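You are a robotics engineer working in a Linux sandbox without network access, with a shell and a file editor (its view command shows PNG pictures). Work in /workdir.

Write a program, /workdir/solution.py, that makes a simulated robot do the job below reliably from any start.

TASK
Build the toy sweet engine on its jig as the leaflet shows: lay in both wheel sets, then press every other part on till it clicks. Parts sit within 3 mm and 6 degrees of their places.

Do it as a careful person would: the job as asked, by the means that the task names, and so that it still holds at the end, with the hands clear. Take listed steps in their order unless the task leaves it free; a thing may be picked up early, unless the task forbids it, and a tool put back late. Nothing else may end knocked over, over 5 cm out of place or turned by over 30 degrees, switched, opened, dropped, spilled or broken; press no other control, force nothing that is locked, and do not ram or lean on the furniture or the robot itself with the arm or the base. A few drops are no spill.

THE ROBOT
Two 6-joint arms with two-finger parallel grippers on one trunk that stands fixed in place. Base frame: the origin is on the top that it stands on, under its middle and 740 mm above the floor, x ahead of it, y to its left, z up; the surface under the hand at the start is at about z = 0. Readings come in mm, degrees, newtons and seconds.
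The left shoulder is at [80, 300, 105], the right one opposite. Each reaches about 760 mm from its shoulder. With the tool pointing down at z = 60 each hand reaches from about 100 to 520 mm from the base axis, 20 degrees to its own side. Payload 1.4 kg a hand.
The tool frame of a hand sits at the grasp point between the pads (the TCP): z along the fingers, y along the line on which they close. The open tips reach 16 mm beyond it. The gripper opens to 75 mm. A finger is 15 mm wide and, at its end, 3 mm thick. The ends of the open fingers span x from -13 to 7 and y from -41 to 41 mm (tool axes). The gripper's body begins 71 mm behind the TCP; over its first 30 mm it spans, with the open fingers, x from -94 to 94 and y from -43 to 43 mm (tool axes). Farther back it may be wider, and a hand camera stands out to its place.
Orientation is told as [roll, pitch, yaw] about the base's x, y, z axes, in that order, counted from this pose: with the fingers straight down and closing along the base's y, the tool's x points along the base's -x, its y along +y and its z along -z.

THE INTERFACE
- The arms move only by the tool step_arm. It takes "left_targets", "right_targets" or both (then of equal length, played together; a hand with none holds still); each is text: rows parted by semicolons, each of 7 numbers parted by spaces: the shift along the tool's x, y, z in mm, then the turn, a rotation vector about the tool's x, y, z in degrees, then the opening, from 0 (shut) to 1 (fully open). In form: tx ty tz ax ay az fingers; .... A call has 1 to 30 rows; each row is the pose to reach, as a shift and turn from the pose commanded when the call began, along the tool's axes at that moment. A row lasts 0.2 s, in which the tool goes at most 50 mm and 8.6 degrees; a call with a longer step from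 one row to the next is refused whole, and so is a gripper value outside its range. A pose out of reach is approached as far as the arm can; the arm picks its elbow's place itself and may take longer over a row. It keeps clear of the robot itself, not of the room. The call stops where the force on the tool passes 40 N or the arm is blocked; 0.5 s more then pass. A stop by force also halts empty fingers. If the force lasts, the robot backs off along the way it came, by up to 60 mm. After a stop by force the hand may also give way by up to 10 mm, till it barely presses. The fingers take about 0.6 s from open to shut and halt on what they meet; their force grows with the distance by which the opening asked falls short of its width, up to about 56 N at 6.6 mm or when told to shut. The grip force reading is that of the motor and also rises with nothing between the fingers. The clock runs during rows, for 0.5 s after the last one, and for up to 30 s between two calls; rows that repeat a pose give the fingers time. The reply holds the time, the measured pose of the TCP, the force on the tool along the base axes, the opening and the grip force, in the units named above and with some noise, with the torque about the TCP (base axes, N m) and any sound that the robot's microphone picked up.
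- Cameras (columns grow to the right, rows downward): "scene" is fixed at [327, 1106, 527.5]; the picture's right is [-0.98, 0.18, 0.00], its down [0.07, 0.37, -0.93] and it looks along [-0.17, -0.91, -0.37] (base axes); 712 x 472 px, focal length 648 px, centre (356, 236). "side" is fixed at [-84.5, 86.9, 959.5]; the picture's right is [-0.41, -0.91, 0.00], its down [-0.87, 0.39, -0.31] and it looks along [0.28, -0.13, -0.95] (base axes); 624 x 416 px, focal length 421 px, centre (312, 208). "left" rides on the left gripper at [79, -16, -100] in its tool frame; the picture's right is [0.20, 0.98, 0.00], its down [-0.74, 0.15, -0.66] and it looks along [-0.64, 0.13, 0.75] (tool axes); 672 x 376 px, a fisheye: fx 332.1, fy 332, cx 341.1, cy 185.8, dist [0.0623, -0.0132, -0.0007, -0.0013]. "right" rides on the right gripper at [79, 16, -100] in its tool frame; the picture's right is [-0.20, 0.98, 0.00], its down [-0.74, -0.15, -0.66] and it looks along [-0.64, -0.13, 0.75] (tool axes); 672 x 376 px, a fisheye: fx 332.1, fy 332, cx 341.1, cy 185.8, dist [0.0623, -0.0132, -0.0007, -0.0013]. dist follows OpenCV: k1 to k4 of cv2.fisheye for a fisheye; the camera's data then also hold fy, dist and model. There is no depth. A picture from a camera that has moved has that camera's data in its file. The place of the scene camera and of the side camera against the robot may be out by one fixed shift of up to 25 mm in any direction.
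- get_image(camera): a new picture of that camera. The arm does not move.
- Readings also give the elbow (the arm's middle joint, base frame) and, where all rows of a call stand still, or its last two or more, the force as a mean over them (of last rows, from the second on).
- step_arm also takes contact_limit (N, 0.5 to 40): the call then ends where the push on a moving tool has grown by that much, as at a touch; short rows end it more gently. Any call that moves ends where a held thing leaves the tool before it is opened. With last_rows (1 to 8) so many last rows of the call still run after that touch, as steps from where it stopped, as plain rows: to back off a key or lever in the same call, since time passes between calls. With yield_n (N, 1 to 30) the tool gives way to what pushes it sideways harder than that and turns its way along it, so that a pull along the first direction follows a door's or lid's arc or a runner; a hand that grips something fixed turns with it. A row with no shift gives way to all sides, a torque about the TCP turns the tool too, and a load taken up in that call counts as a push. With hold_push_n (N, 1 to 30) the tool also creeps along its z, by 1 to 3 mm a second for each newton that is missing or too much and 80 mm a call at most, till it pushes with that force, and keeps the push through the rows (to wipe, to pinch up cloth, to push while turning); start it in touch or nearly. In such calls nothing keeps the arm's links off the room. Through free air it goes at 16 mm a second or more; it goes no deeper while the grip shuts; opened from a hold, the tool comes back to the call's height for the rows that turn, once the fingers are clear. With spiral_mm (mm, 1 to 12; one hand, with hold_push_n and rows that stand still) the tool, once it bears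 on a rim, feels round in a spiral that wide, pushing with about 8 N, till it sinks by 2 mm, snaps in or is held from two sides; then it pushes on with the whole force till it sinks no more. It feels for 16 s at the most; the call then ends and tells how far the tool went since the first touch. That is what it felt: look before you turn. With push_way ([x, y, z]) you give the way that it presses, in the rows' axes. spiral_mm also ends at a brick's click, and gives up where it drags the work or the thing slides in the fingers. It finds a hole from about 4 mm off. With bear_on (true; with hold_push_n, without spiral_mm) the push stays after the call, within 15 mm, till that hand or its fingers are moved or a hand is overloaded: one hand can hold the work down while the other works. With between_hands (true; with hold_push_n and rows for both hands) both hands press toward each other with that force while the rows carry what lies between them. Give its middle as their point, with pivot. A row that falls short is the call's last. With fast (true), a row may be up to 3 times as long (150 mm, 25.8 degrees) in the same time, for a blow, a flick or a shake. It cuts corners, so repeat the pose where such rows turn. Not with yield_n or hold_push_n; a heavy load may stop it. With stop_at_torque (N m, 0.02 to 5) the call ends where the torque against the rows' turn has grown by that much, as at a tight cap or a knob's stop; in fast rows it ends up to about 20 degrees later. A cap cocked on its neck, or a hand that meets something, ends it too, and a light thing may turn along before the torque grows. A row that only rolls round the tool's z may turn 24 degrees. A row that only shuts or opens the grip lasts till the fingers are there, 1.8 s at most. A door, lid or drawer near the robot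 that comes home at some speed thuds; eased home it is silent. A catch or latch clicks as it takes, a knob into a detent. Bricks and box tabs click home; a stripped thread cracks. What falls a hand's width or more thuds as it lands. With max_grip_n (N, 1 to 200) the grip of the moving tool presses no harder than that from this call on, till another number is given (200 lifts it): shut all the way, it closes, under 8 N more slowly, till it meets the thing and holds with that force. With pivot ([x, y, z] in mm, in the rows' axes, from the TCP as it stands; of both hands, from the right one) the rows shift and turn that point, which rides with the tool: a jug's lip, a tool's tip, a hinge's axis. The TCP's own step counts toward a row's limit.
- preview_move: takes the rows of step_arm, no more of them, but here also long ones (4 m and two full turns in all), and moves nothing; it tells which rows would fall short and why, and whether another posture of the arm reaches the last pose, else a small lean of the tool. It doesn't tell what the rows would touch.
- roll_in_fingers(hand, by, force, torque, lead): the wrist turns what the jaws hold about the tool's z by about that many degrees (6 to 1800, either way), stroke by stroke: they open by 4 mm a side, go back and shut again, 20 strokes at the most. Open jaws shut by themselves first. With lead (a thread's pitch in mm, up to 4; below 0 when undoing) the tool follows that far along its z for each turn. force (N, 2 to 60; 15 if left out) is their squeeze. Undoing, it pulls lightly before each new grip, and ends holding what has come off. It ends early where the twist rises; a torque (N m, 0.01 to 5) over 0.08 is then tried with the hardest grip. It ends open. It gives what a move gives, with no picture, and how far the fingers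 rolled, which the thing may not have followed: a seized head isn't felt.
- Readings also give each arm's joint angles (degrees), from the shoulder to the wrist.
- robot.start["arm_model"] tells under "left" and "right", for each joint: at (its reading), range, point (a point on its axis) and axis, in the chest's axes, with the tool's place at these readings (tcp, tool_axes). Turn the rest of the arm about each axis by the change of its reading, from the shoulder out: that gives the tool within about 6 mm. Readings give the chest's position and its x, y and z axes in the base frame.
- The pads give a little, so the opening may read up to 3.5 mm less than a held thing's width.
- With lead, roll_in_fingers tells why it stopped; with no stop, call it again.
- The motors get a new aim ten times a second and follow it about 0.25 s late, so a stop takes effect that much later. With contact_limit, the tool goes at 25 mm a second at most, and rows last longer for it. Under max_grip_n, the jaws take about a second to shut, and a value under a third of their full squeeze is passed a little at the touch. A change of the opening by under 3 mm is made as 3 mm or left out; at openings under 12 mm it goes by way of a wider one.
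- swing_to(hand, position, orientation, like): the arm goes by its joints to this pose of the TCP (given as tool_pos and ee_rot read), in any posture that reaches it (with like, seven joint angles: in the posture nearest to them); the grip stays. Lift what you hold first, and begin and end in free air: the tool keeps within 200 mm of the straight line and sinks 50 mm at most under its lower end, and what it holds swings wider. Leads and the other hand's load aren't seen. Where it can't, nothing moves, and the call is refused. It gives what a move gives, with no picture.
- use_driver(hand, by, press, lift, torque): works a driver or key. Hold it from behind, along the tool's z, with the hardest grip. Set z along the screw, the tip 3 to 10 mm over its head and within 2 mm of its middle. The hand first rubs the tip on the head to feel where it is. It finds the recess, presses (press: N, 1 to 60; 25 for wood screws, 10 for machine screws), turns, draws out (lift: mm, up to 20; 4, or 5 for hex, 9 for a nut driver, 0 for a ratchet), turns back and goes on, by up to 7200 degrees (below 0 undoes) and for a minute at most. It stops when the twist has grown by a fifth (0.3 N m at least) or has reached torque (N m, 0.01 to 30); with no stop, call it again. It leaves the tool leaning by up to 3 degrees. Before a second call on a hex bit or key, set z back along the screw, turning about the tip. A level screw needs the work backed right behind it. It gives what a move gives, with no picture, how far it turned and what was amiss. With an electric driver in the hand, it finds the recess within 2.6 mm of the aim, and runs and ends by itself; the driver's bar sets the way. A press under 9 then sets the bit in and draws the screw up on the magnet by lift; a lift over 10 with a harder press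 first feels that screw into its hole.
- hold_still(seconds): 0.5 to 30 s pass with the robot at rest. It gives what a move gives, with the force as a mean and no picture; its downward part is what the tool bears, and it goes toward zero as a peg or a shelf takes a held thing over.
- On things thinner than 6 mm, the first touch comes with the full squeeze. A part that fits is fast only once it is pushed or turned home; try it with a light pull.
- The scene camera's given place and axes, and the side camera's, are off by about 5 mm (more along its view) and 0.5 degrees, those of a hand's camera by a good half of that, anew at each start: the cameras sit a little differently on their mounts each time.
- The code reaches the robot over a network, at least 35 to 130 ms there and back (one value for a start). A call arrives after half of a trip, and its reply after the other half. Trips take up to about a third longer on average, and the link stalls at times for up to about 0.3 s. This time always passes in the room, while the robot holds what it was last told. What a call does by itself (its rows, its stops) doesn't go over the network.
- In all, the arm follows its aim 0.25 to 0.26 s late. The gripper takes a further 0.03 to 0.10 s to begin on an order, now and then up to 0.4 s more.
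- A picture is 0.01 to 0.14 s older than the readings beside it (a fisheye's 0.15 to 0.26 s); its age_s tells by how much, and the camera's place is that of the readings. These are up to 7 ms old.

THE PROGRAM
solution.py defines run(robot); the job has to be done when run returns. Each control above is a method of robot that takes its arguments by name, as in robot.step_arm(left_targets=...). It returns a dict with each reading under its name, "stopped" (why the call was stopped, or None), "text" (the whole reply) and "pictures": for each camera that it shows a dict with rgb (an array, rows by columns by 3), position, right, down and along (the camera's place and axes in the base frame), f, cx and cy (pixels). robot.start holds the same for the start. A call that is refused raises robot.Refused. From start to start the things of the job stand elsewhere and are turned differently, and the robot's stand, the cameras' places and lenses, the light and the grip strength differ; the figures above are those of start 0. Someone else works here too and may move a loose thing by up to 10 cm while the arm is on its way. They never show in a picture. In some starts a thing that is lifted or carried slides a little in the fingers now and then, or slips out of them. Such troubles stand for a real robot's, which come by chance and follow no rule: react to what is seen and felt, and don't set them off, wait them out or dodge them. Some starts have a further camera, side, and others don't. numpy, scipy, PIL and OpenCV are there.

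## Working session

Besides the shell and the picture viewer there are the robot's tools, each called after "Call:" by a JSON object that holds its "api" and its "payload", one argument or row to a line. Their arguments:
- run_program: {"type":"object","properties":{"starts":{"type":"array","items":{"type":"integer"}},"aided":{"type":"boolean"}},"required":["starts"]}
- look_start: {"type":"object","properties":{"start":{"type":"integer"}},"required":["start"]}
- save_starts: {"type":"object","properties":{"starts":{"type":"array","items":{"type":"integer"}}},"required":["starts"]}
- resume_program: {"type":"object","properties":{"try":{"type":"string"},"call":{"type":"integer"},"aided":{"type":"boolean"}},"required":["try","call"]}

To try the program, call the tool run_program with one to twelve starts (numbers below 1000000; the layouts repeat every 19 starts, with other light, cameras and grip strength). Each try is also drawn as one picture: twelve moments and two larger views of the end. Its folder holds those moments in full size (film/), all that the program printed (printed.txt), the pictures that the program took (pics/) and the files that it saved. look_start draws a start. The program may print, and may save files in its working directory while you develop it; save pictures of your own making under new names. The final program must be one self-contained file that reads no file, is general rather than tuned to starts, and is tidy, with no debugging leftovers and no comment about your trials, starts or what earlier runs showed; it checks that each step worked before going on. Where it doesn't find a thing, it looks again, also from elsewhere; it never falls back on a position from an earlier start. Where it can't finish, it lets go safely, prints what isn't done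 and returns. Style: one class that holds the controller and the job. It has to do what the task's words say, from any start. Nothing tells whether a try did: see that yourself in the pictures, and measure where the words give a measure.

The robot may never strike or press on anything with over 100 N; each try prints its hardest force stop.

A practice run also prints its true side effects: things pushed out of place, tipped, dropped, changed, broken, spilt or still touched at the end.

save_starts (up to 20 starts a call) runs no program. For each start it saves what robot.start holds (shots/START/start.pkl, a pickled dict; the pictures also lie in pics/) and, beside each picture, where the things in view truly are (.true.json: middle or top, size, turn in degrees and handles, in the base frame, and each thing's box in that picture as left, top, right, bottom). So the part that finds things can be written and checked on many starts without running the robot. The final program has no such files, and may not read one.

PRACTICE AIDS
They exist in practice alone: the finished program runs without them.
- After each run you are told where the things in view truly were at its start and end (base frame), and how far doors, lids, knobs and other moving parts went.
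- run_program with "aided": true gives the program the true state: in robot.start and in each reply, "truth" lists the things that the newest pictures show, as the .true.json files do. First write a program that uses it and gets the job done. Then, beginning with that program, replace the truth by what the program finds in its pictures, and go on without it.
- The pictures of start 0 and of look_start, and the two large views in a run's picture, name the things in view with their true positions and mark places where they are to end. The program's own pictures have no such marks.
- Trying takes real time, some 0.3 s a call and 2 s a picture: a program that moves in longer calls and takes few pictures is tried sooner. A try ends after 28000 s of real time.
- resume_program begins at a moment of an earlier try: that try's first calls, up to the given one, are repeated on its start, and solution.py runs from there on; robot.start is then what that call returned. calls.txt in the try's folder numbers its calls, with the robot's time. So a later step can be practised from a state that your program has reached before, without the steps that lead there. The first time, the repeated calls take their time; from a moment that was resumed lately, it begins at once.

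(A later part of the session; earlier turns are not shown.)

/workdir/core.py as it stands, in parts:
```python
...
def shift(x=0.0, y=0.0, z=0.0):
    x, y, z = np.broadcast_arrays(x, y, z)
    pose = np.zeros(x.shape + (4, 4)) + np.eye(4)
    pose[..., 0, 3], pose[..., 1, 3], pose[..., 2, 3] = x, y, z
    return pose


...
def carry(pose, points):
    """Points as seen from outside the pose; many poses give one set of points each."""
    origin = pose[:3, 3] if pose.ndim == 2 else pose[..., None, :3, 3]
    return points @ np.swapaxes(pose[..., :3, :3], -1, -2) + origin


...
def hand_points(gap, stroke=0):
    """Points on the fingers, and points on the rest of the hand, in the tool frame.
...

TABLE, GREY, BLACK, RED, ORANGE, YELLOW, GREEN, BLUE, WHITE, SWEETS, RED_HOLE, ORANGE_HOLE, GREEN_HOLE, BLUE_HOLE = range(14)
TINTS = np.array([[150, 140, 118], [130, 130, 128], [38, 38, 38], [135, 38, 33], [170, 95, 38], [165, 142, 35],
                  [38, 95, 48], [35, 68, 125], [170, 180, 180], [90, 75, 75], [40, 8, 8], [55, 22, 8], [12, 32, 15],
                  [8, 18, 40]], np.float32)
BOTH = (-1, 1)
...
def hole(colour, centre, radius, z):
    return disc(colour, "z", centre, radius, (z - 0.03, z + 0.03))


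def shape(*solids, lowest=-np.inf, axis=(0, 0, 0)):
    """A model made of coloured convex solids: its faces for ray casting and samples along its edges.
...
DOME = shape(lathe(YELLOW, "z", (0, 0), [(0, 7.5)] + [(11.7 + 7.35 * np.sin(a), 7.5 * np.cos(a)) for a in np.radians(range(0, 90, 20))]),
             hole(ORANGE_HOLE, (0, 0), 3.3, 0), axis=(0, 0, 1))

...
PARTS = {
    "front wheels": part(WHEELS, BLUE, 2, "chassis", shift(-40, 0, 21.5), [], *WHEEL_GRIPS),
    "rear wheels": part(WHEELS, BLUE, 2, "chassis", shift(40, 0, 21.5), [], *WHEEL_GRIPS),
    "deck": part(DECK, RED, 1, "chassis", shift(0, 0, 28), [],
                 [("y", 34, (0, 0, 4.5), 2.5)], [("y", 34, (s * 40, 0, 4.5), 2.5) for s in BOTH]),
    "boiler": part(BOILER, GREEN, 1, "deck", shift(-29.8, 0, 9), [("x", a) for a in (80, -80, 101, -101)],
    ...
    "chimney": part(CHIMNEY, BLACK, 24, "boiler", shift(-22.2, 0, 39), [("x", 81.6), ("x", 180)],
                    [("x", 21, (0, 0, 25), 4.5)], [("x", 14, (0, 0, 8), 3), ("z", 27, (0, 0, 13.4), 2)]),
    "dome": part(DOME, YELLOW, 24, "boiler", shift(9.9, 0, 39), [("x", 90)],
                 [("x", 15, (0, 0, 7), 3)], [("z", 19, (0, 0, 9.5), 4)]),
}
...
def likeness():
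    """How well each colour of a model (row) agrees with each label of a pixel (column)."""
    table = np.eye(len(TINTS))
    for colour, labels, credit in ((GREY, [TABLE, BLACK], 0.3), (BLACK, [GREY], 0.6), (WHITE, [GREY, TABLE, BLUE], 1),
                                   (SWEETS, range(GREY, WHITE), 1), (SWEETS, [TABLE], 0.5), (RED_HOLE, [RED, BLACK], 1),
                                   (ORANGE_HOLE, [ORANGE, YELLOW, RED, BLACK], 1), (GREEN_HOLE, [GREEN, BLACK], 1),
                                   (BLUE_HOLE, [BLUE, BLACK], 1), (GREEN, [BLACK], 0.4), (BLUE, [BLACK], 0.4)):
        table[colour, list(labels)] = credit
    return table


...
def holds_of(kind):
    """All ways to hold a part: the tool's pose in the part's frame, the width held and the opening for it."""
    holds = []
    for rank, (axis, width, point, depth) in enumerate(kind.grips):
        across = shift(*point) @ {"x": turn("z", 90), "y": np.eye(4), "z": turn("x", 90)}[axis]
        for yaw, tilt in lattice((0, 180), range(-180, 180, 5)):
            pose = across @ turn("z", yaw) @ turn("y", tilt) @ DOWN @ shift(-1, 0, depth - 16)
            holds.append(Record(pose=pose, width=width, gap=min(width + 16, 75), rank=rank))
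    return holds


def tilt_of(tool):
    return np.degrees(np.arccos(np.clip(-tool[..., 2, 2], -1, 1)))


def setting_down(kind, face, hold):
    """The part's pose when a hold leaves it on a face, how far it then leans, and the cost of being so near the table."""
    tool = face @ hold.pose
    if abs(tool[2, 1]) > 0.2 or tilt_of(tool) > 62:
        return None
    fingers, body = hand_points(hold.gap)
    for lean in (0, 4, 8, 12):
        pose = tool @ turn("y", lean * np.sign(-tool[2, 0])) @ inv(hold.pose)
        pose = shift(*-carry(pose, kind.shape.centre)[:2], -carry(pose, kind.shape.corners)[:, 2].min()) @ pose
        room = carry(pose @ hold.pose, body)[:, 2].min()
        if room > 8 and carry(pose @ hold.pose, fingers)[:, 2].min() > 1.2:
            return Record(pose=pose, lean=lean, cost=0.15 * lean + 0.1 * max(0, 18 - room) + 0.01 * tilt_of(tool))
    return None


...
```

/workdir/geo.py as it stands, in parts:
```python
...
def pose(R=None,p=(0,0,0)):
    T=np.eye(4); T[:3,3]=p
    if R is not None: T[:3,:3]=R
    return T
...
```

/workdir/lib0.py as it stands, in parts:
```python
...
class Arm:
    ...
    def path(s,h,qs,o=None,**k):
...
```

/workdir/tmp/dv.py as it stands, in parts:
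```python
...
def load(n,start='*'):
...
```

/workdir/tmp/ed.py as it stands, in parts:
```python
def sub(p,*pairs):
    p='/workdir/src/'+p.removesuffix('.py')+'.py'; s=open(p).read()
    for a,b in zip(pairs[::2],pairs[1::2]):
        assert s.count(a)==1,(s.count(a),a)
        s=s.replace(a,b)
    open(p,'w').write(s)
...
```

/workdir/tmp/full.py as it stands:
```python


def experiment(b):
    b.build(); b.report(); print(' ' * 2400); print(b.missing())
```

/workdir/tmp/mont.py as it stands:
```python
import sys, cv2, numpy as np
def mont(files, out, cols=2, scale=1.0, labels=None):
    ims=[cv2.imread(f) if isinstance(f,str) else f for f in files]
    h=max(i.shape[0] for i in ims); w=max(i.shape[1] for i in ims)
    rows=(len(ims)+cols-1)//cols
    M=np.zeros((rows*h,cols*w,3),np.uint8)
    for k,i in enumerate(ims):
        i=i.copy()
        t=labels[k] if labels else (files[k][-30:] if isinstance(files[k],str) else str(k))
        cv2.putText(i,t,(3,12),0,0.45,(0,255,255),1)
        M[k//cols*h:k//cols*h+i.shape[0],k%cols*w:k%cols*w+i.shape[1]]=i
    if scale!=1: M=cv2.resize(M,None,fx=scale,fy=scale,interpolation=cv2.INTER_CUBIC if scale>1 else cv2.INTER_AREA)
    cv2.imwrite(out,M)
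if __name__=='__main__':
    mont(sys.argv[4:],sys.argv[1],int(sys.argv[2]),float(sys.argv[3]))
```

```bash
cd /workdir && cat tmp/dometest.py tmp/ed.py tmp/dry.py mk.sh; cat tmp/puts.py; ls runs | tail -30; df -h . | tail -1
```

```text
from dv import *
S=pickle.load(open('/workdir/tmp/domeset.pkl','rb'))
old=EngineBuilder.fit; C=[]
def fit(s,view,names,reach=None,without=()):
    r=old(s,view,names,reach,without); f=r['dome']; C.append((s.things['dome'].face,f.merit,f.found,f.length,f.shown,(s.camera(view.hand)@f.pose)[:3,2])); return r
EngineBuilder.fit=fit
def one(k):
    tag,n,h,pic,a,ax,dist,w=S[k]; a=dict(a); a['covariance']=a['covariance'].astype(float)+1e-5*np.eye(len(a['state'])); b=builder(a); V=prepare(Pic(pic),b.arms[h].table); V.hand=h; C.clear()
    b.search(V,'dome',b.middle('dome')); return [(c[:5]+(c[5]@ax>.9,)) for c in C if c[4]>.6 and c[1]>.5]
if __name__=='__main__':
    from multiprocessing import Pool
    R=Pool(2).map(one,range(len(S))); pickle.dump(R,open('/workdir/tmp/domeres.pkl','wb'))
    for p in (0,.1,.2,.3,.5):
      for pen in (0,.05):
        o={}
        for s,r in zip(S,R):
            key=('near' if s[6]<230 else 'far',int(s[5][2])); o.setdefault(key,[0,0,0])
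            o[key][2 if not r else 0 if max(r,key=lambda c:(c[1]-pen*(c[0]==2))*(c[2]*c[3])**p)[5] else 1]+=1
        print(p,pen,sorted(o.items()))
def sub(p,*pairs):
    p='/workdir/src/'+p.removesuffix('.py')+'.py'; s=open(p).read()
    for a,b in zip(pairs[::2],pairs[1::2]):
        assert s.count(a)==1,(s.count(a),a)
        s=s.replace(a,b)
    open(p,'w').write(s)
def cut(p,start,end,new):
    p='/workdir/src/'+p.removesuffix('.py')+'.py'; s=open(p).read(); assert s.count(start)==1,(s.count(start),start)
    i=s.index(start); j=s.index(end,i+len(start)) if end else len(s)
    open(p,'w').write(s[:i]+new+s[j:])
from dv import *
import io,contextlib
def first(st):
    for d in sorted(glob.glob('/workdir/runs/*_start%d'%st))[::-1]:
        n=int(d.split('/')[-1][:3]); c=[int(f.split('_')[-1][:-4]) for f in glob.glob(d+'/cp_*.pkl')]
        if n>15 and c and min(c)<100: return cp(n,st)
def one(st):
    o=io.StringIO()
    with contextlib.redirect_stdout(o):
        b=first(st)
        if b: print(st,dry(b,False))
    return o.getvalue()
if __name__=='__main__':
    from multiprocessing import Pool
    print(''.join(Pool(2).map(one,eval(sys.argv[1]) if sys.argv[1:] else range(19))))
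#!/bin/sh
cd /workdir; cat src/[a-h]_*.py > core.py; cat core.py src/dev.py $1 > solution.py; python3 -c "import ast;ast.parse(open('solution.py').read())"
import re,glob,sys,numpy as np,collections
S=collections.Counter()
for f in sorted(glob.glob('/workdir/runs/%s_start*/printed.txt'%sys.argv[1])):
    L=open(f).read().split('\n'); plan=None
    for i,l in enumerate(L):
        m=re.match(r"  PLAN (.*) face (\d) .*\('(\w+)', 'w', (\d+), 'tilt (\d+)', 'pick tilt (\d+)', 'to face', (\w+), array\(\[(.*)\]\)",l)
        if m: plan=m.groups()
        m=re.match(r"   #(\d+) put True face (\d) \[(.*)\]",l)
        if m:
            p=np.array(m[3].split(),float); g=np.array(plan[7].split(','),float); d=np.linalg.norm((p-g)[:2])
            bad=m[2]!=plan[6] or d>(16 if plan[0] in('dome','chimney') and plan[6]=='0' else 32)
            S[(plan[0],plan[1],plan[6],plan[3],plan[4] if plan[0] in('dome','chimney') and plan[6]=='0' else '',bad)]+=1
            if bad: print(f.split('/')[-2],m[1],plan[:7],'->face',m[2],'%.0f'%d,L[i+1].strip())
for k in sorted(S): print(k,S[k],end='; ')
022_start25
022_start27
022_start29
022_start33
022_start4
022_start9
023_start23
023_start25
023_start26
023_start30
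023_start31
023_start32
023_start35
023_start36
023_start37
023_start38
023_start41
023_start44
024_start100
024_start101
024_start102
024_start103
024_start104
024_start105
024_start106
024_start107
024_start108
024_start109
024_start110
024_start111
/dev/vda        252G  8.8G   73G  11% /
```

```bash
cd /workdir && for r in runs/02[0-4]_start*; do n=$(grep -c "left the tool" $r/printed.txt); m=$(grep -E "^[a-z ]+: " $r/printed.txt | grep -v "otherwise than" | sort | uniq -c | tr -s ' ' | tr '\n' ';' | cut -c1-200); [ -n "$m" ] && echo "$(basename $r) slip=$n $m"; done; cat src/dev.py | head -60
```

```text
020_start0 slip=0  1 front wheels: it is not where it was; 1 front wheels: the way there is barred;
020_start1 slip=0  2 cab: it does not go home; 1 chimney: the fingers missed it;
020_start10 slip=0  3 bunker: there is no room to set it down; 2 dome: it is not where it was;
020_start12 slip=0  1 chimney: it has not stayed on its seat; 10 chimney: no hand can get at it;
020_start14 slip=0  3 bunker: it is not where it was; 1 chimney: the way there is barred;
020_start2 slip=0  2 bunker: it does not go home; 1 cab: it does not go home;
020_start5 slip=0  1 bunker: it does not go home; 1 cab: it does not go home; 1 roof: the way there is barred;
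020_start6 slip=0  1 cab: it does not go home;
021_start0 slip=0  1 front wheels: the way there is barred;
021_start11 slip=0  1 boiler: it has shifted in the fingers; 1 bunker: there is no room to set it down;
021_start13 slip=0  12 roof: no hand can get at it;
021_start17 slip=0  1 dome: it has shifted in the fingers;
021_start18 slip=0  3 dome: it has shifted in the fingers;
021_start4 slip=0  11 deck: no hand can get at it;
021_start5 slip=0  1 boiler: it has shifted in the fingers; 1 roof: the way there is barred;
021_start7 slip=0  1 deck: it is not where it was; 1 dome: the way there is barred; 1 rear wheels: the arm is held up;
022_start13 slip=0  1 dome: the fingers do not get round it;
022_start20 slip=0  1 bunker: the way there is barred; 1 chimney: the fingers missed it;
022_start21 slip=0  1 cab: the way there is barred;
022_start22 slip=1  1 bunker: it has left the fingers;
022_start24 slip=0  1 roof: the way there is barred;
022_start25 slip=0  3 chimney: it does not go home; 4 chimney: it has shifted in the fingers; 2 chimney: the fingers missed it;
022_start29 slip=0  1 bunker: the way there is barred;
022_start33 slip=0  1 chimney: the way there is barred;
022_start9 slip=0  1 boiler: it is not where it was; 1 chimney: the way there is barred;
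023_start25 slip=0  1 chimney: the arm is held up; 1 chimney: the fingers missed it;
023_start26 slip=0  1 chimney: the fingers missed it; 1 front wheels: it is not where it was; 1 rear wheels: the arm is held up;
023_start31 slip=0  1 boiler: the fingers missed it;
023_start35 slip=0  2 dome: it does not go home; 1 dome: it is not where it was;
023_start38 slip=0  1 front wheels: the way there is barred;
024_start100 slip=0  1 roof: the way there is barred;
024_start104 slip=0  1 chimney: the arm is held up;
024_start109 slip=0  1 deck: it is not where it was;
024_start110 slip=0  1 bunker: there is no room to set it down;


# ================================================================ development harness
import pickle, time, zlib, traceback
np.set_printoptions(suppress=True, linewidth=220, precision=2)
TRUE = {'engine deck': 'deck', 'cab roof': 'roof', 'engine cab': 'cab', 'coal bunker': 'bunker', 'sweet-filled boiler': 'boiler',
        'engine chimney': 'chimney', 'steam dome': 'dome', 'wheel set': 'wheels', 'engine chassis': 'chassis'}


class Tap:
    def __init__(s, robot):
        s.stops = []
        s.robot, s.start, s.Refused, s.n, s.pics, s.log, s.truth, s.last = robot, robot.start, robot.Refused, 0, 0, [], [], None

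    def __getattr__(s, name):
        def call(**k):
            r = getattr(s.robot, name)(**k); s.n += 1
            if name == 'get_image':
                s.pics += 1; s.truth = r.get('truth', []); s.picture = r['pictures'][k['camera']]
            else:
                s.log.append((s.n, name, k, {a: b for a, b in r.items() if a not in ('pictures', 'truth')}))
                if name != 'preview_move': s.last = r
                odd = {a: b for a, b in r.items() if b and not a.startswith(('left_', 'right_', 'chest', 'time_s', 'text', 'pictures', 'truth', 'taken', 'stopped in', 'stops so')) and 'joints allow' not in a}
                if odd and name != 'preview_move': print('   #%d' % s.n, odd)
                if r.get('stopped'): s.stops.append('#%d %s' % (s.n, str(r['stopped'])[:40]))
                if name == 'preview_move' and 'fall short' in r['text']: print('   #%d preview:' % s.n, r['text'][:160].replace('\n', ' '))
            return r
        return call


class Dev(EngineBuilder):
    quiet = seating = False

    def __init__(s, robot):
        s.looks, s.moves, s.t0, s.notes = [], [], time.time(), []
        tap = Tap(robot)
        if len(robot.start.get('pictures') or {}) < 3:
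            tap.last = robot.start; tap.start = pickle.load(open('/workdir/shots/0/start.pkl', 'rb'))
        super().__init__(tap)

    def snap(s):
        return copy.deepcopy(dict(state=s.state, covariance=s.covariance, things=s.things, arms=s.arms))

    def look(s, hand, wanted=(), around=None, fingers=False):
        before = s.snap(); t = time.process_time()
        v = super().look(hand, wanted, around, fingers)
        after = s.snap(); del after['covariance']; w, V = np.linalg.eigh(before['covariance']); before['covariance'] = np.linalg.qr((V * np.sqrt(w.clip(0))).T)[1].astype(np.float32)[np.triu_indices(len(w))]
        s.looks.append(dict(n=s.robot.n, hand=hand, wanted=list(wanted), around=around, fingers=fingers, picture={k: x for k, x in s.robot.picture.items() if k != 'rgb'}, truth=s.robot.truth, before=before, after=after))
        if not s.quiet:
            print('  look %d #%d %s %.1fs' % (len(s.looks) - 1, s.robot.n, hand[0], time.process_time() - t),
                  ' '.join('%s:%.2f%s' % (n[:5], f.presence, '' if f.shown > .55 else '(%.1f)' % f.shown) for n, f in v.fits.items()),
                  '| new', [n for n in s.things if n not in before['things'] or not np.allclose(before['things'][n].anchor, s.things[n].anchor)])
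        return v

    def send(s, hand, aims, **k):
        a = s.arms[hand]; b = (a.q.copy(), a.aim.copy(), a.friction.copy())
        r = super().send(hand, aims, **k)
        s.moves.append((s.robot.n, hand, b, np.array(aims), __import__('sys')._getframe(1).f_code.co_name, k, a.q.copy(), a.aim.copy(), a.force))
        return r
```

```bash
cd /workdir/tmp && cat > p.py <<'EOF'
from ed import *
sub('b_models',
'''TABLE, GREY, BLACK, RED, ORANGE, YELLOW, GREEN, BLUE, WHITE, SWEETS, RED_HOLE, ORANGE_HOLE, GREEN_HOLE, BLUE_HOLE = range(14)
''','''TABLE, GREY, BLACK, RED, ORANGE, YELLOW, GREEN, BLUE, WHITE, SWEETS = range(10)
RED_HOLE, ORANGE_HOLE, YELLOW_HOLE, GREEN_HOLE, BLUE_HOLE = range(10, 15)
''',
'''[55, 22, 8], [12, 32, 15],
                  [8, 18, 40]]''','''[55, 22, 8], [70, 58, 10],
                  [12, 32, 15], [8, 18, 40]]''',
'hole(ORANGE_HOLE, (0, 0), 3.3, 0), axis','hole(YELLOW_HOLE, (0, 0), 3.1, 0), axis',
'shift(9.9, 0, 39), [("x", 90)],','shift(9.9, 0, 39), [("x", 90), ("x", 180)],')
sub('c_vision',
'''(ORANGE_HOLE, [ORANGE, YELLOW, RED, BLACK], 1), (GREEN_HOLE, [GREEN, BLACK], 1),
                                   (BLUE_HOLE, [BLUE, BLACK], 1), (GREEN, [BLACK], 0.4), (BLUE, [BLACK], 0.4)):''',
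'''(ORANGE_HOLE, [ORANGE, RED, BLACK], 1), (YELLOW_HOLE, [YELLOW, ORANGE, BLACK], 1),
                                   (GREEN_HOLE, [GREEN, BLACK], 1), (BLUE_HOLE, [BLUE, BLACK], 1),
                                   (GREEN, [BLACK], 0.4), (BLUE, [BLACK], 0.4)):''')
EOF
python3 p.py && cd .. && ./mk.sh tmp/full.py && time OMP_NUM_THREADS=1 python3 tmp/dometest.py
```

```text
0 0 [(('far', -1), [1, 0, 0]), (('far', 0), [63, 5, 39]), (('near', -1), [7, 0, 0]), (('near', 0), [71, 0, 2]), (('near', 1), [58, 0, 0])]
0 0.05 [(('far', -1), [1, 0, 0]), (('far', 0), [63, 5, 39]), (('near', -1), [7, 0, 0]), (('near', 0), [71, 0, 2]), (('near', 1), [58, 0, 0])]
0.1 0 [(('far', -1), [1, 0, 0]), (('far', 0), [63, 5, 39]), (('near', -1), [7, 0, 0]), (('near', 0), [71, 0, 2]), (('near', 1), [58, 0, 0])]
0.1 0.05 [(('far', -1), [1, 0, 0]), (('far', 0), [63, 5, 39]), (('near', -1), [7, 0, 0]), (('near', 0), [71, 0, 2]), (('near', 1), [58, 0, 0])]
0.2 0 [(('far', -1), [1, 0, 0]), (('far', 0), [63, 5, 39]), (('near', -1), [7, 0, 0]), (('near', 0), [71, 0, 2]), (('near', 1), [58, 0, 0])]
0.2 0.05 [(('far', -1), [1, 0, 0]), (('far', 0), [63, 5, 39]), (('near', -1), [7, 0, 0]), (('near', 0), [71, 0, 2]), (('near', 1), [58, 0, 0])]
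0.3 0 [(('far', -1), [1, 0, 0]), (('far', 0), [64, 4, 39]), (('near', -1), [7, 0, 0]), (('near', 0), [71, 0, 2]), (('near', 1), [58, 0, 0])]
0.3 0.05 [(('far', -1), [1, 0, 0]), (('far', 0), [64, 4, 39]), (('near', -1), [7, 0, 0]), (('near', 0), [71, 0, 2]), (('near', 1), [58, 0, 0])]
0.5 0 [(('far', -1), [1, 0, 0]), (('far', 0), [61, 7, 39]), (('near', -1), [7, 0, 0]), (('near', 0), [71, 0, 2]), (('near', 1), [58, 0, 0])]
0.5 0.05 [(('far', -1), [1, 0, 0]), (('far', 0), [61, 7, 39]), (('near', -1), [7, 0, 0]), (('near', 0), [71, 0, 2]), (('near', 1), [58, 0, 0])]
real	0m12.922s
user	0m24.128s
sys	0m0.528s
```

```bash
cd /workdir && sed -n '/^def dry/,/^def /p' tmp/dv.py && time OMP_NUM_THREADS=1 python3 tmp/dry.py > tmp/dry_a.txt; cut -c1-220 tmp/dry_a.txt
```

```text
def dry(b,verbose=True):
    tot=[]
    for n,k in PARTS.items():
        if n not in b.things: print('  MISSING',n); b.place(n,k.base,k.seat,SEATED); continue
        s=''
        for hop in range(7):
            t=time.time(); m=b.plan(n)
            if m is None: s+=' NONE'; break
            s+=' | %s w%d pick%.0f c%.1f'%(m.hand[0],m.hold.width,tilt_of(b.frame(n)@m.hold.pose)*np.sign(-(b.frame(n)@m.hold.pose)[2,0]),m.cost)
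            T=m.pose@m.hold.pose; s+=' %s%.0f'%('SEAT' if m.face is None else 'f%d(%d,%d)'%(m.face,*m.pose[:2,3]),tilt_of(T)*np.sign(-T[2,0]))
            if m.face is None: break
            P=m.pose; R=P@inv(setting_down(k,k.faces[m.face],m.hold).pose); b.place(n,None,R@k.faces[m.face],NUDGED,m.face)
        tot.append(hop+1); b.place(n,k.base,k.seat,SEATED)
        if verbose or 'NONE' in s or hop>2: print('  %-12s'%n,s)
    return tot
def plot(series,xl,yl,title='',W=520,H=380):
0 [2, 1, 1, 3, 2, 2, 1, 2, 3]
1 [1, 1, 1, 3, 2, 3, 3, 3, 3]
2 [1, 1, 1, 3, 2, 3, 1, 2, 3]
3 [1, 1, 1, 2, 3, 3, 1, 3, 3]
  MISSING deck
  boiler        NONE
  roof          NONE
4 [1, 1, 1, 2, 3, 1, 3, 3]
5 [1, 1, 1, 3, 2, 2, 1, 2, 2]
6 [1, 1, 1, 2, 3, 2, 1, 2, 2]
7 [1, 1, 2, 2, 3, 2, 1, 2, 2]
8 [1, 1, 2, 2, 2, 2, 1, 2, 2]
9 [1, 1, 2, 2, 3, 2, 3, 2, 2]
10 [1, 1, 1, 2, 2, 2, 1, 2, 2]
11 [1, 1, 2, 2, 2, 3, 3, 2, 2]
12 [1, 1, 1, 3, 2, 3, 1, 2, 2]
13 [1, 1, 2, 2, 2, 3, 1, 2, 2]
14 [1, 1, 2, 3, 2, 2, 1, 2, 3]
15 [1, 1, 1, 2, 2, 2, 3, 2, 2]
  roof          NONE
16 [1, 1, 1, 2, 2, 3, 1, 2, 3]
17 [1, 1, 1, 2, 3, 3, 1, 2, 3]
18 [1, 1, 1, 2, 2, 3, 1, 2, 2]

real	2m4.778s
user	4m3.405s
sys	0m1.885s
```

```bash
cd /workdir && cat > tmp/sd.py <<'EOF'
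from dv import *
for name in ('dome','chimney','bunker','cab','boiler'):
    kind=PARTS[name]
    for f in range(1,len(kind.faces)):
        out=[]
        for h in holds_of(kind):
            a,b=setting_down(kind,kind.faces[f],h),setting_down(kind,kind.faces[0],h)
            if a and b and not a.lean:
                fi,bo=hand_points(h.gap)
                out.append('r%d pick%d(%.0f) put%d lean%d(%.0f) c%.1f'%(h.rank,tilt_of(kind.faces[f]@h.pose),carry(a.pose@h.pose,bo)[:,2].min(),tilt_of(h.pose),b.lean,carry(b.pose@h.pose,bo)[:,2].min(),a.cost+b.cost+.5*h.rank))
        print(name,f,sorted(set(out)))
EOF
python3 tmp/sd.py
```

```text
dome 1 ['r0 pick34(19) put55 lean12(13) c3.2', 'r0 pick39(9) put50 lean8(15) c3.4', 'r0 pick40(19) put49 lean12(14) c3.1']
dome 2 []
chimney 1 ['r0 pick21(44) put59 lean8(9) c2.9', 'r0 pick21(61) put59 lean12(8) c3.6', 'r0 pick26(37) put55 lean4(11) c2.1', 'r0 pick26(51) put54 lean8(10) c2.8', 'r0 pick31(28) put50 lean0(13) c1.4', 'r0 pick31(40) put49 lean4(12) c2.0', 'r0 pick36(18) put45 lean0(24) c0.9', 'r0 pick36(28) put44 lean0(14) c1.2', 'r0 pick41(17) put39 lean0(25) c0.9', 'r1 pick26(36) put55 lean12(14) c3.5', 'r1 pick31(27) put50 lean8(16) c2.7', 'r1 pick31(38) put49 lean12(15) c3.5', 'r1 pick36(16) put45 lean4(18) c2.1', 'r1 pick36(27) put44 lean8(16) c2.7', 'r1 pick41(16) put39 lean0(9) c2.4']
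chimney 2 []
bunker 1 ['r0 pick34(21) put55 lean8(9) c3.0', 'r0 pick35(32) put54 lean12(8) c3.7', 'r0 pick39(10) put50 lean4(10) c3.0', 'r0 pick40(21) put49 lean8(10) c2.9', 'r0 pick45(9) put44 lean4(11) c3.0']
bunker 2 ['r1 pick34(26) put55 lean8(8) c3.6', 'r1 pick35(37) put54 lean12(8) c4.2', 'r1 pick39(15) put50 lean4(9) c3.1', 'r1 pick40(26) put49 lean8(9) c3.5', 'r1 pick45(14) put44 lean4(10) c3.1']
bunker 3 []
cab 1 ['r1 pick29(34) put59 lean12(16) c3.4', 'r1 pick34(24) put55 lean8(17) c2.7', 'r1 pick35(35) put54 lean12(17) c3.3', 'r1 pick39(13) put50 lean0(8) c2.9', 'r1 pick40(24) put49 lean4(9) c2.9', 'r1 pick45(12) put44 lean0(10) c2.8']
cab 2 ['r0 pick29(36) put59 lean4(8) c2.5', 'r0 pick30(48) put59 lean8(9) c3.0', 'r0 pick34(26) put55 lean0(9) c1.8', 'r0 pick35(37) put54 lean4(10) c2.3', 'r0 pick39(15) put50 lean0(20) c1.2', 'r0 pick40(25) put49 lean0(11) c1.6', 'r0 pick45(14) put44 lean0(22) c1.3']
boiler 1 ['r1 pick19(48) put59 lean12(14) c3.5', 'r1 pick24(41) put55 lean8(15) c2.8', 'r1 pick25(55) put54 lean12(15) c3.4', 'r1 pick29(33) put50 lean4(17) c2.0', 'r1 pick30(45) put49 lean8(16) c2.7', 'r1 pick34(23) put45 lean0(18) c1.3', 'r1 pick35(34) put44 lean0(9) c2.2', 'r1 pick39(12) put40 lean0(30) c1.9', 'r1 pick40(23) put39 lean0(19) c1.3', 'r1 pick45(11) put34 lean0(30) c2.0']
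boiler 2 ['r1 pick19(48) put59 lean12(14) c3.5', 'r1 pick24(41) put55 lean8(15) c2.8', 'r1 pick25(55) put54 lean12(15) c3.4', 'r1 pick29(33) put50 lean4(17) c2.0', 'r1 pick30(45) put49 lean8(16) c2.7', 'r1 pick34(23) put45 lean0(18) c1.3', 'r1 pick35(34) put44 lean0(9) c2.2', 'r1 pick39(12) put40 lean0(30) c1.9', 'r1 pick40(23) put39 lean0(19) c1.3', 'r1 pick45(11) put34 lean0(30) c2.0']
boiler 3 ['r1 pick41(10) put59 lean12(14) c4.6', 'r1 pick46(9) put54 lean12(15) c4.5']
boiler 4 ['r1 pick41(10) put59 lean12(14) c4.6', 'r1 pick46(9) put54 lean12(15) c4.5']
```

```bash
cd /workdir/tmp && cat > p.py <<'EOF'
from ed import *
sub('d_space','if room > 8 and carry','if room > (13 if lean else 8) and carry')
sub('b_models','[("x", 15, (0, 0, 7), 3)], [("z", 19','[("x", 15, (0, 0, 7), 3)], [("x", 15, (0, 0, 10.5), 3), ("z", 19',
 '("x", 14, (0, 0, 8), 3)','("x", 14, (0, 0, 6), 3)')
EOF
python3 p.py && cd .. && ./mk.sh tmp/full.py && python3 tmp/sd.py | head -8; grep -h "PLAN chimney" runs/02[0-3]*/printed.txt | grep "'w', 14" | cut -c1-200; grep -h -B12 "chimney: the fingers missed" runs/023_start26/printed.txt | cut -c1-200
```

```text
dome 1 ['r0 pick34(19) put55 lean12(13) c3.2', 'r0 pick39(9) put50 lean8(15) c3.4', 'r0 pick40(19) put49 lean12(14) c3.1', 'r1 pick34(19) put55 lean12(16) c3.4', 'r1 pick39(9) put50 lean8(18) c3.5', 'r1 pick40(19) put49 lean12(17) c3.3']
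dome 2 []
chimney 1 ['r0 pick21(44) put59 lean12(18) c2.6', 'r0 pick26(37) put55 lean8(20) c2.0', 'r0 pick26(51) put54 lean12(19) c2.6', 'r0 pick31(28) put50 lean0(13) c1.4', 'r0 pick31(40) put49 lean8(21) c2.0', 'r0 pick36(18) put45 lean0(24) c0.9', 'r0 pick36(28) put44 lean0(14) c1.2', 'r0 pick41(17) put39 lean0(25) c0.9', 'r1 pick31(27) put50 lean12(23) c3.1', 'r1 pick36(16) put45 lean8(25) c2.7', 'r1 pick36(27) put44 lean12(23) c3.1', 'r1 pick41(15) put39 lean8(25) c2.8']
chimney 2 []
bunker 1 ['r0 pick34(21) put55 lean12(18) c2.7', 'r0 pick39(10) put50 lean8(20) c2.9', 'r0 pick40(21) put49 lean12(19) c2.7', 'r0 pick45(9) put44 lean8(21) c3.0']
bunker 2 ['r1 pick34(26) put55 lean12(18) c3.2', 'r1 pick39(15) put50 lean8(19) c2.9', 'r1 pick40(26) put49 lean12(19) c3.2', 'r1 pick45(14) put44 lean8(20) c3.0']
bunker 3 []
cab 1 ['r1 pick29(34) put59 lean12(16) c3.4', 'r1 pick34(24) put55 lean8(17) c2.7', 'r1 pick35(35) put54 lean12(17) c3.3', 'r1 pick39(13) put50 lean0(8) c2.9', 'r1 pick40(24) put49 lean8(18) c2.6', 'r1 pick45(12) put44 lean0(10) c2.8']
  PLAN chimney face 1 2.1s ('right', 'w', 14, 'tilt 75', 'pick tilt 7', 'to face', 1, array([ 151., -131.,    7.]), 'cost 10.4')
  PLAN chimney face 1 2.4s ('left', 'w', 14, 'tilt 50', 'pick tilt 32', 'to face', 0, array([178., 208.,   1.]), 'cost 12.3')
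  PLAN chimney face 1 2.4s ('left', 'w', 14, 'tilt 50', 'pick tilt 32', 'to face', 0, array([183., 210.,   1.]), 'cost 12.4')
  PLAN chimney face 1 2.7s ('right', 'w', 14, 'tilt 50', 'pick tilt 31', 'to face', 0, array([ 131., -121.,    1.]), 'cost 7.6')
  PLAN chimney face 1 2.2s ('right', 'w', 14, 'tilt 75', 'pick tilt 7', 'to face', 1, array([ 151., -131.,    7.]), 'cost 10.4')
  PLAN chimney face 1 2.3s ('left', 'w', 14, 'tilt 50', 'pick tilt 32', 'to face', 0, array([178., 208.,   1.]), 'cost 12.3')
  PLAN chimney face 1 2.4s ('left', 'w', 14, 'tilt 50', 'pick tilt 32', 'to face', 0, array([132., 151.,   1.]), 'cost 12.4')
  PLAN chimney face 1 2.4s ('right', 'w', 14, 'tilt 50', 'pick tilt 31', 'to face', 0, array([ 128., -130.,    1.]), 'cost 7.6')
  PLAN chimney face 1 2.5s ('left', 'w', 14, 'tilt 45', 'pick tilt 36', 'to face', 0, array([ 128., -130.,    1.]), 'cost 8.4')
  PLAN chimney face 1 2.5s ('right', 'w', 14, 'tilt 50', 'pick tilt 31', 'to face', 0, array([ 128., -130.,    1.]), 'cost 10.6')
  PLAN chimney face 1 3.1s ('left', 'w', 14, 'tilt 45', 'pick tilt 36', 'to face', 0, array([ 128., -120.,    1.]), 'cost 8.4')
  PLAN chimney face 1 3.0s ('left', 'w', 14, 'tilt 45', 'pick tilt 36', 'to face', 0, array([ 128., -120.,    1.]), 'cost 11.4')
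  PLAN chimney face 1 3.2s ('right', 'w', 14, 'tilt 60', 'pick tilt 21', 'to face', 1, array([ 181., -171.,    7.]), 'cost 13.5')
  PLAN chimney face 1 3.0s ('left', 'w', 14, 'tilt 75', 'pick tilt 7', 'to face', 1, array([413., 253.,   7.]), 'cost 10.8')
  PLAN chimney face 1 3.0s ('left', 'w', 14, 'tilt 90', 'pick tilt 8', 'to face', 1, array([213., -69.,   7.]), 'cost 11.7')
== checkpoint shove chimney call 619 real 976s
   SHOVE chimney [324.64 162.26   8.52]
  look 165 #624 l 0.6s deck:0.52(0.4) boile:0.49 bunke:0.00(0.0) cab:0.26(0.4) roof:0.50(0.5) jig:0.73(0.4) chass:0.55(0.3) rear :0.23(0.3) chimn:0.77 front:0.21(0.4) | new []
   SHOVED to [365.64 186.98  13.4 ]
== checkpoint advance chimney call 627 real 990s
   FIND chimney
  look 166 #630 l 0.6s deck:0.44(0.3) boile:0.58 bunke:0.00(0.0) dome:0.66 cab:0.34(0.3) roof:0.77 jig:0.66 chass:0.79(0.2) rear :0.44(0.3) front:0.32(0.5) chimn:0.79 | new ['chimney']
  PLAN chimney face 1 3.0s ('left', 'w', 14, 'tilt 75', 'pick tilt 7', 'to face', 1, array([413., 253.,   7.]), 'cost 10.8')
  look 167 #635 l 0.2s deck:0.00(0.0) jig:0.94(0.2) chass:0.00(0.0) chimn:0.75 | new []
  look 168 #637 l 0.1s deck:0.00(0.0) jig:0.96(0.2) chass:0.00(0.0) chimn:0.74 | new []
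  look 169 #639 l 0.1s deck:0.00(0.0) boile:0.00(0.0) jig:0.97(0.2) chass:0.00(0.0) chimn:0.67 | new []
   settle [-0.77  0.09 -1.24 -0.1   0.13  0.34] -> [ 0.78 -0.47  0.13 -0.24 -0.47  0.23] in 2
   MISHAP #643 chimney: the fingers missed it
      TRUE engine chimney [356.0, 207.0, 9.0] 109.0 80
chimney: the fingers missed it
--
   jig           on None     face 0 merit 0.59 doubts 0 [260.2 108.   10.5] yaw -94.8
   chassis       on jig      face 0 merit 0.79 doubts 0 [260.8 112.6  24.1] yaw -94.6
   rear wheels   on chassis  face 0 merit 0.45 doubts 0 [256.9  66.   21.5] yaw -95.0
   front wheels  on chassis  face 0 merit 0.29 doubts 5 [262.8 145.4  21.5] yaw -92.3
   chimney       on boiler   face 0 merit 0.79 doubts 0 [263.9 157.4  89.7] yaw 130.8
    left {'offset': [0.16, 0.01, -0.08, -1.61, 1.42, 1.78], 'flex': [0.0, 0.04, 0.03, 0.74, 0.94, 0.47], 'play': [0.12, 0.0, -0.01, 0.15, 0.07, 0.12], 'stand': [-7.74, 2.44, 0.64, 0.24, -0.78, 0.0], '
      fric [[0.36, 0.14, 0.53, 0.9, 0.77, 0.81], [0.16, 0.18, 0.13, 0.07, 0.17, 0.16], [0.0, -0.07, -0.02, -0.03, -0.03, -0.0], [0.01, 0.03, -0.19, 0.11, 0.11, -0.14]] stic [0.35 0.21 0.18 0.15 0.24 0
    right {'offset': [-0.11, 1.18, 0.02, -1.15, -0.46, 2.22], 'flex': [0.0, 0.05, 0.01, 0.56, 0.53, 0.57], 'play': [0.13, 0.0, 0.0, 0.17, 0.13, 0.2], 'stand': [-6.58, -2.19, 1.56, 0.16, -1.58, -0.0], 
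      fric [[0.28, 0.23, 0.42, 0.87, 0.78, 0.59], [0.16, 0.19, 0.15, 0.06, 0.13, 0.16], [0.0, -0.07, -0.02, -0.01, -0.04, -0.0], [-0.06, 0.17, -0.14, 0.07, -0.07, -0.14]] stic [0.22 0.16 0.17 0.18 0.1
                                                                                                                                                                                                        
[]
calls 884 pictures 232 real 1342s cpu 163s
NOTES ['#89 front wheels: it is not where it was', '#91 find front wheels', '#151 rear wheels: the arm is held up', '#599 room chimney', '#619 shove chimney', '#627 find chimney', '#643 chimney: the f
```

```bash
cd /workdir && sed -n 60,151p src/dev.py | cut -c1-260 | grep -n -E "def |pickle" ; ls runs/023_start26 | head -40 | tr '\n' ' '; grep -l "'w', 14" runs/02[0-3]*/printed.txt; grep -h -E "'w', 14|chimney: the fingers missed it" runs/02[0-3]*/printed.txt | grep -v "^chimney" | cut -c1-100
```

```text
2:    def off(s, name, tag=''):
8:    def true(s, name):
12:    def settle(s, hand, target, weights, tolerance, tries=6):
16:    def plan(s, name, *a, **k):
21:    def press(s, hand, force, depth):
24:    def sink(s, hand, depth):
29:    def seat(s, move):
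34:    def take(s, move):
38:    def put(s, move, careful=True):
41:    def advance(s, name):
44:    def let_go(s, move):
47:    def track(s, view):
52:    def allow_slide(s, view, name):
56:    def report(s):
61:    def begin(s):
64:    def find(s, name):
67:    def look_closer(s, name):
70:    def shove(s, name):
73:    def checkpoint(s, tag):
75:        pickle.dump(d, open('cp_%d.pkl' % s.robot.n, 'wb')); print('== checkpoint', tag, 'call', s.robot.n, 'real %.0fs' % (time.time() - s.t0))
77:    def restore(s, path):
79:        d = pickle.load(open(path, 'rb')); s.votes = np.unpackbits(d.pop('votes'))[:s.votes.size].reshape(s.votes.shape).astype(bool); vars(s).update(d.pop('extra')); vars(s).update(d)
81:    def dump(s):
82:        pickle.dump(dict(looks=s.looks, moves=s.moves, calls=s.robot.log, votes=np.packbits(s.votes)), open('log.pkl', 'wb'))
86:def run(robot):
calls.txt cp_113.pkl cp_128.pkl cp_153.pkl cp_187.pkl cp_201.pkl cp_215.pkl cp_243.pkl cp_262.pkl cp_294.pkl cp_321.pkl cp_335.pkl cp_361.pkl cp_390.pkl cp_420.pkl cp_441.pkl cp_471.pkl cp_498.pkl cp_515.pkl cp_556.pkl cp_570.pkl cp_599.pkl cp_619.pkl cp_627.pkl cp_645.pkl cp_671.pkl cp_700.pkl cp_720.pkl cp_751.pkl cp_779.pkl cp_812.pkl cp_83.pkl cp_830.pkl cp_91.pkl film film.png log.pkl pics printed.txt solution.py runs/020_start1/printed.txt
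runs/020_start2/printed.txt
runs/020_start6/printed.txt
runs/022_start20/printed.txt
runs/022_start21/printed.txt
runs/022_start25/printed.txt
runs/023_start25/printed.txt
runs/023_start26/printed.txt
  PLAN chimney face 1 2.1s ('right', 'w', 14, 'tilt 75', 'pick tilt 7', 'to face', 1, array([ 151., 
   MISHAP #910 chimney: the fingers missed it
NOTES ['#308 find cab', '#545 cab: it does not go home', '#626 cab: it does not go home', '#849 roof
  PLAN chimney face 1 2.4s ('left', 'w', 14, 'tilt 50', 'pick tilt 32', 'to face', 0, array([178., 2
  PLAN chimney face 1 2.4s ('left', 'w', 14, 'tilt 50', 'pick tilt 32', 'to face', 0, array([183., 2
  PLAN chimney face 1 2.7s ('right', 'w', 14, 'tilt 50', 'pick tilt 31', 'to face', 0, array([ 131.,
  PLAN chimney face 1 2.2s ('right', 'w', 14, 'tilt 75', 'pick tilt 7', 'to face', 1, array([ 151., 
   MISHAP #665 chimney: the fingers missed it
NOTES ['#517 bunker: the way there is barred', '#610 roof: it lies otherwise than planned', '#665 ch
  PLAN chimney face 1 2.3s ('left', 'w', 14, 'tilt 50', 'pick tilt 32', 'to face', 0, array([178., 2
  PLAN chimney face 1 2.4s ('left', 'w', 14, 'tilt 50', 'pick tilt 32', 'to face', 0, array([132., 1
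  PLAN chimney face 1 2.4s ('right', 'w', 14, 'tilt 50', 'pick tilt 31', 'to face', 0, array([ 128.,
   MISHAP #521 chimney: the fingers missed it
  PLAN chimney face 1 2.5s ('left', 'w', 14, 'tilt 45', 'pick tilt 36', 'to face', 0, array([ 128., 
  PLAN chimney face 1 2.5s ('right', 'w', 14, 'tilt 50', 'pick tilt 31', 'to face', 0, array([ 128.,
   MISHAP #546 chimney: the fingers missed it
NOTES ['#456 roof: it lies otherwise than planned', '#521 chimney: the fingers missed it', '#539 TIL
  PLAN chimney face 1 3.1s ('left', 'w', 14, 'tilt 45', 'pick tilt 36', 'to face', 0, array([ 128., 
  PLAN chimney face 1 3.0s ('left', 'w', 14, 'tilt 45', 'pick tilt 36', 'to face', 0, array([ 128., 
  PLAN chimney face 1 3.2s ('right', 'w', 14, 'tilt 60', 'pick tilt 21', 'to face', 1, array([ 181.,
   MISHAP #540 chimney: the fingers missed it
NOTES ['#516 chimney: the arm is held up', '#540 chimney: the fingers missed it'] []
  PLAN chimney face 1 3.0s ('left', 'w', 14, 'tilt 75', 'pick tilt 7', 'to face', 1, array([413., 25
   MISHAP #643 chimney: the fingers missed it
  PLAN chimney face 1 3.0s ('left', 'w', 14, 'tilt 90', 'pick tilt 8', 'to face', 1, array([213., -6
NOTES ['#89 front wheels: it is not where it was', '#91 find front wheels', '#151 rear wheels: the a
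```

```bash
cd /workdir && cat > tmp/g.py <<'EOF'
import pickle,re,os
for r in ['020_start1','020_start2','020_start6','022_start20','022_start21','022_start25','023_start25','023_start26']:
    if not os.path.exists(f'runs/{r}/log.pkl'): print(r,'nolog'); continue
    L=pickle.load(open(f'runs/{r}/log.pkl','rb')); T=open(f'runs/{r}/printed.txt').read().split('\n')
    for i,l in enumerate(T):
        if "'w', 14" in l:
            m=re.match(r'  look \d+ #(\d+)',T[i+1])
            if not m: continue
            n=int(m[1]); c=[c for c in L['calls'] if c[0]>n and 'max_grip_n' in c[2]][0]
            h='left' if 'left_targets' in c[2] else 'right'
            print(r,l[27:80],n,c[0],c[3][h+'_finger_gap'])
EOF
python3 tmp/g.py
```

```text
020_start1 ('right', 'w', 14, 'tilt 75', 'pick tilt 7', 'to face 902 909 19.6
020_start2 ('left', 'w', 14, 'tilt 50', 'pick tilt 32', 'to face 809 819 13.0
020_start6 ('right', 'w', 14, 'tilt 50', 'pick tilt 31', 'to fac 629 648 26.7
022_start20 ('right', 'w', 14, 'tilt 75', 'pick tilt 7', 'to face 658 664 19.6
022_start21 ('left', 'w', 14, 'tilt 50', 'pick tilt 32', 'to face 554 561 13.1
022_start25 ('right', 'w', 14, 'tilt 50', 'pick tilt 31', 'to fac 509 520 19.4
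022_start25 ('right', 'w', 14, 'tilt 50', 'pick tilt 31', 'to fac 539 545 19.8
023_start25 ('left', 'w', 14, 'tilt 45', 'pick tilt 36', 'to face 505 539 19.4
023_start25 ('right', 'w', 14, 'tilt 60', 'pick tilt 21', 'to fac 533 539 19.4
023_start26 ('left', 'w', 14, 'tilt 75', 'pick tilt 7', 'to face' 635 642 19.4
023_start26 ('left', 'w', 14, 'tilt 90', 'pick tilt 8', 'to face' 650 658 13.3
```

```bash
cd /workdir && cat > tmp/hc.py <<'EOF'
from dv import *
for name,kind in PARTS.items():
    out={}
    for h in holds_of(kind):
        if not any(setting_down(kind,f,h) for f in kind.faces): continue
        x,y,z=carry(inv(h.pose),kind.shape.points).T
        m=(z<17)&(z>-11)&(x<8)&(x>z-22)
        w=np.abs(y[m]).max(initial=0)-h.width/2
        out.setdefault(h.rank,[0,[]]); out[h.rank][0]+=1
        if w>1: out[h.rank][1].append('%d:%.1f'%(round(tilt_of(h.pose)),w))
    print(name,{k:(v[0],len(v[1]),sorted(set(v[1]))[:12]) for k,v in out.items()})
EOF
python3 tmp/hc.py; grep -B6 "MISHAP.*boiler: the fingers missed" runs/023_start31/printed.txt | grep PLAN | cut -c1-200
```

```text
front wheels {0: (44, 0, []), 1: (46, 0, [])}
rear wheels {0: (44, 0, []), 1: (46, 0, [])}
deck {0: (46, 0, []), 1: (46, 0, []), 2: (46, 0, [])}
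boiler {0: (48, 0, []), 1: (124, 0, []), 2: (88, 56, ['90:4.5', '90:5.2', '90:5.5', '90:5.8'])}
cab {0: (83, 0, []), 1: (82, 0, []), 2: (82, 0, [])}
bunker {0: (116, 0, []), 1: (116, 0, []), 2: (80, 0, [])}
roof {0: (116, 0, []), 1: (88, 0, [])}
chimney {0: (78, 0, []), 1: (116, 42, ['0:3.5', '10:3.5', '15:3.5', '20:3.5', '25:3.3', '25:3.5', '30:2.9', '30:3.5', '35:2.4', '35:3.5', '40:3.5', '45:3.5']), 2: (30, 0, [])}
dome {0: (116, 0, []), 1: (116, 0, []), 2: (36, 0, [])}
  PLAN boiler face 1 1.2s ('right', 'w', 39, 'tilt 90', 'pick tilt 10', 'to face', 1, array([ 292., -302.,   11.]), 'cost 12.3')
```

```bash
cd /workdir/tmp && cat > p.py <<'EOF'
from ed import *
sub('d_space','''    """All ways to hold a part: the tool's pose in the part's frame, the width held and the opening for it."""''',
'''    """All ways to hold a part: the tool's pose in the part's frame, the width held and the opening for it.
    Nothing wider may come between the pads."""''',
'''            holds.append(Record(pose=pose, width=width, gap=min(width + 16, 75), rank=rank))
''','''            x, y, z = carry(inv(pose), kind.shape.points).T
            if not np.any((z < 17) & (x < 7.5) & (x > z - 21.5) & (np.abs(y) > width / 2 + 1)):
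                holds.append(Record(pose=pose, width=width, gap=min(width + 16, 75), rank=rank))
''')
EOF
python3 p.py && cd .. && ./mk.sh tmp/full.py && python3 tmp/hc.py && python3 tmp/sd.py | sed -n 3p && OMP_NUM_THREADS=1 python3 tmp/dry.py > tmp/dry_b.txt; diff tmp/dry_a.txt tmp/dry_b.txt | cut -c1-250
```

```text
front wheels {0: (44, 0, []), 1: (46, 0, [])}
rear wheels {0: (44, 0, []), 1: (46, 0, [])}
deck {0: (46, 0, []), 1: (46, 0, []), 2: (46, 0, [])}
boiler {0: (48, 0, []), 1: (124, 0, []), 2: (36, 4, ['90:4.5', '90:5.2'])}
cab {0: (83, 0, []), 1: (82, 0, []), 2: (82, 0, [])}
bunker {0: (116, 0, []), 1: (116, 0, []), 2: (80, 0, [])}
roof {0: (116, 0, []), 1: (88, 0, [])}
chimney {0: (78, 0, []), 1: (74, 0, []), 2: (30, 0, [])}
dome {0: (116, 0, []), 1: (116, 0, []), 2: (36, 0, [])}
chimney 1 ['r0 pick21(44) put59 lean12(18) c2.6', 'r0 pick26(37) put55 lean8(20) c2.0', 'r0 pick26(51) put54 lean12(19) c2.6', 'r0 pick31(28) put50 lean0(13) c1.4', 'r0 pick31(40) put49 lean8(21) c2.0', 'r0 pick36(18) put45 lean0(24) c0.9', 'r0 pick36(28) put44 lean0(14) c1.2', 'r0 pick41(17) put39 lean0(25) c0.9', 'r1 pick36(27) put44 lean12(23) c3.1', 'r1 pick41(15) put39 lean8(25) c2.8']
```

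```bash
cd /workdir && rm -rf tmp/src_v7 && cp -r src tmp/src_v7 && cat tmp/full.py tmp/st.py
```

```text
def experiment(b):
    b.build(); b.report(); print(' ' * 2400); print(b.missing())
import glob,re,sys
for f in sorted(glob.glob('/workdir/runs/%03d_start*/printed.txt'%int(sys.argv[1])),key=lambda f:int(f.split('start')[1].split('/')[0])):
    t=open(f).read(); out=[]
    for seg in t.split('== checkpoint ')[1:]:
        if seg.startswith('seat'):
            n=seg[5:].split(' call')[0]; out.append('%s%d%s%s'%(n[:4],len(re.findall('READY',seg)),'s'*seg.count('SLIDE'),'' if 'SEATED' in seg else '!'))
    print(f.split('/')[-2],' '.join(out))
```

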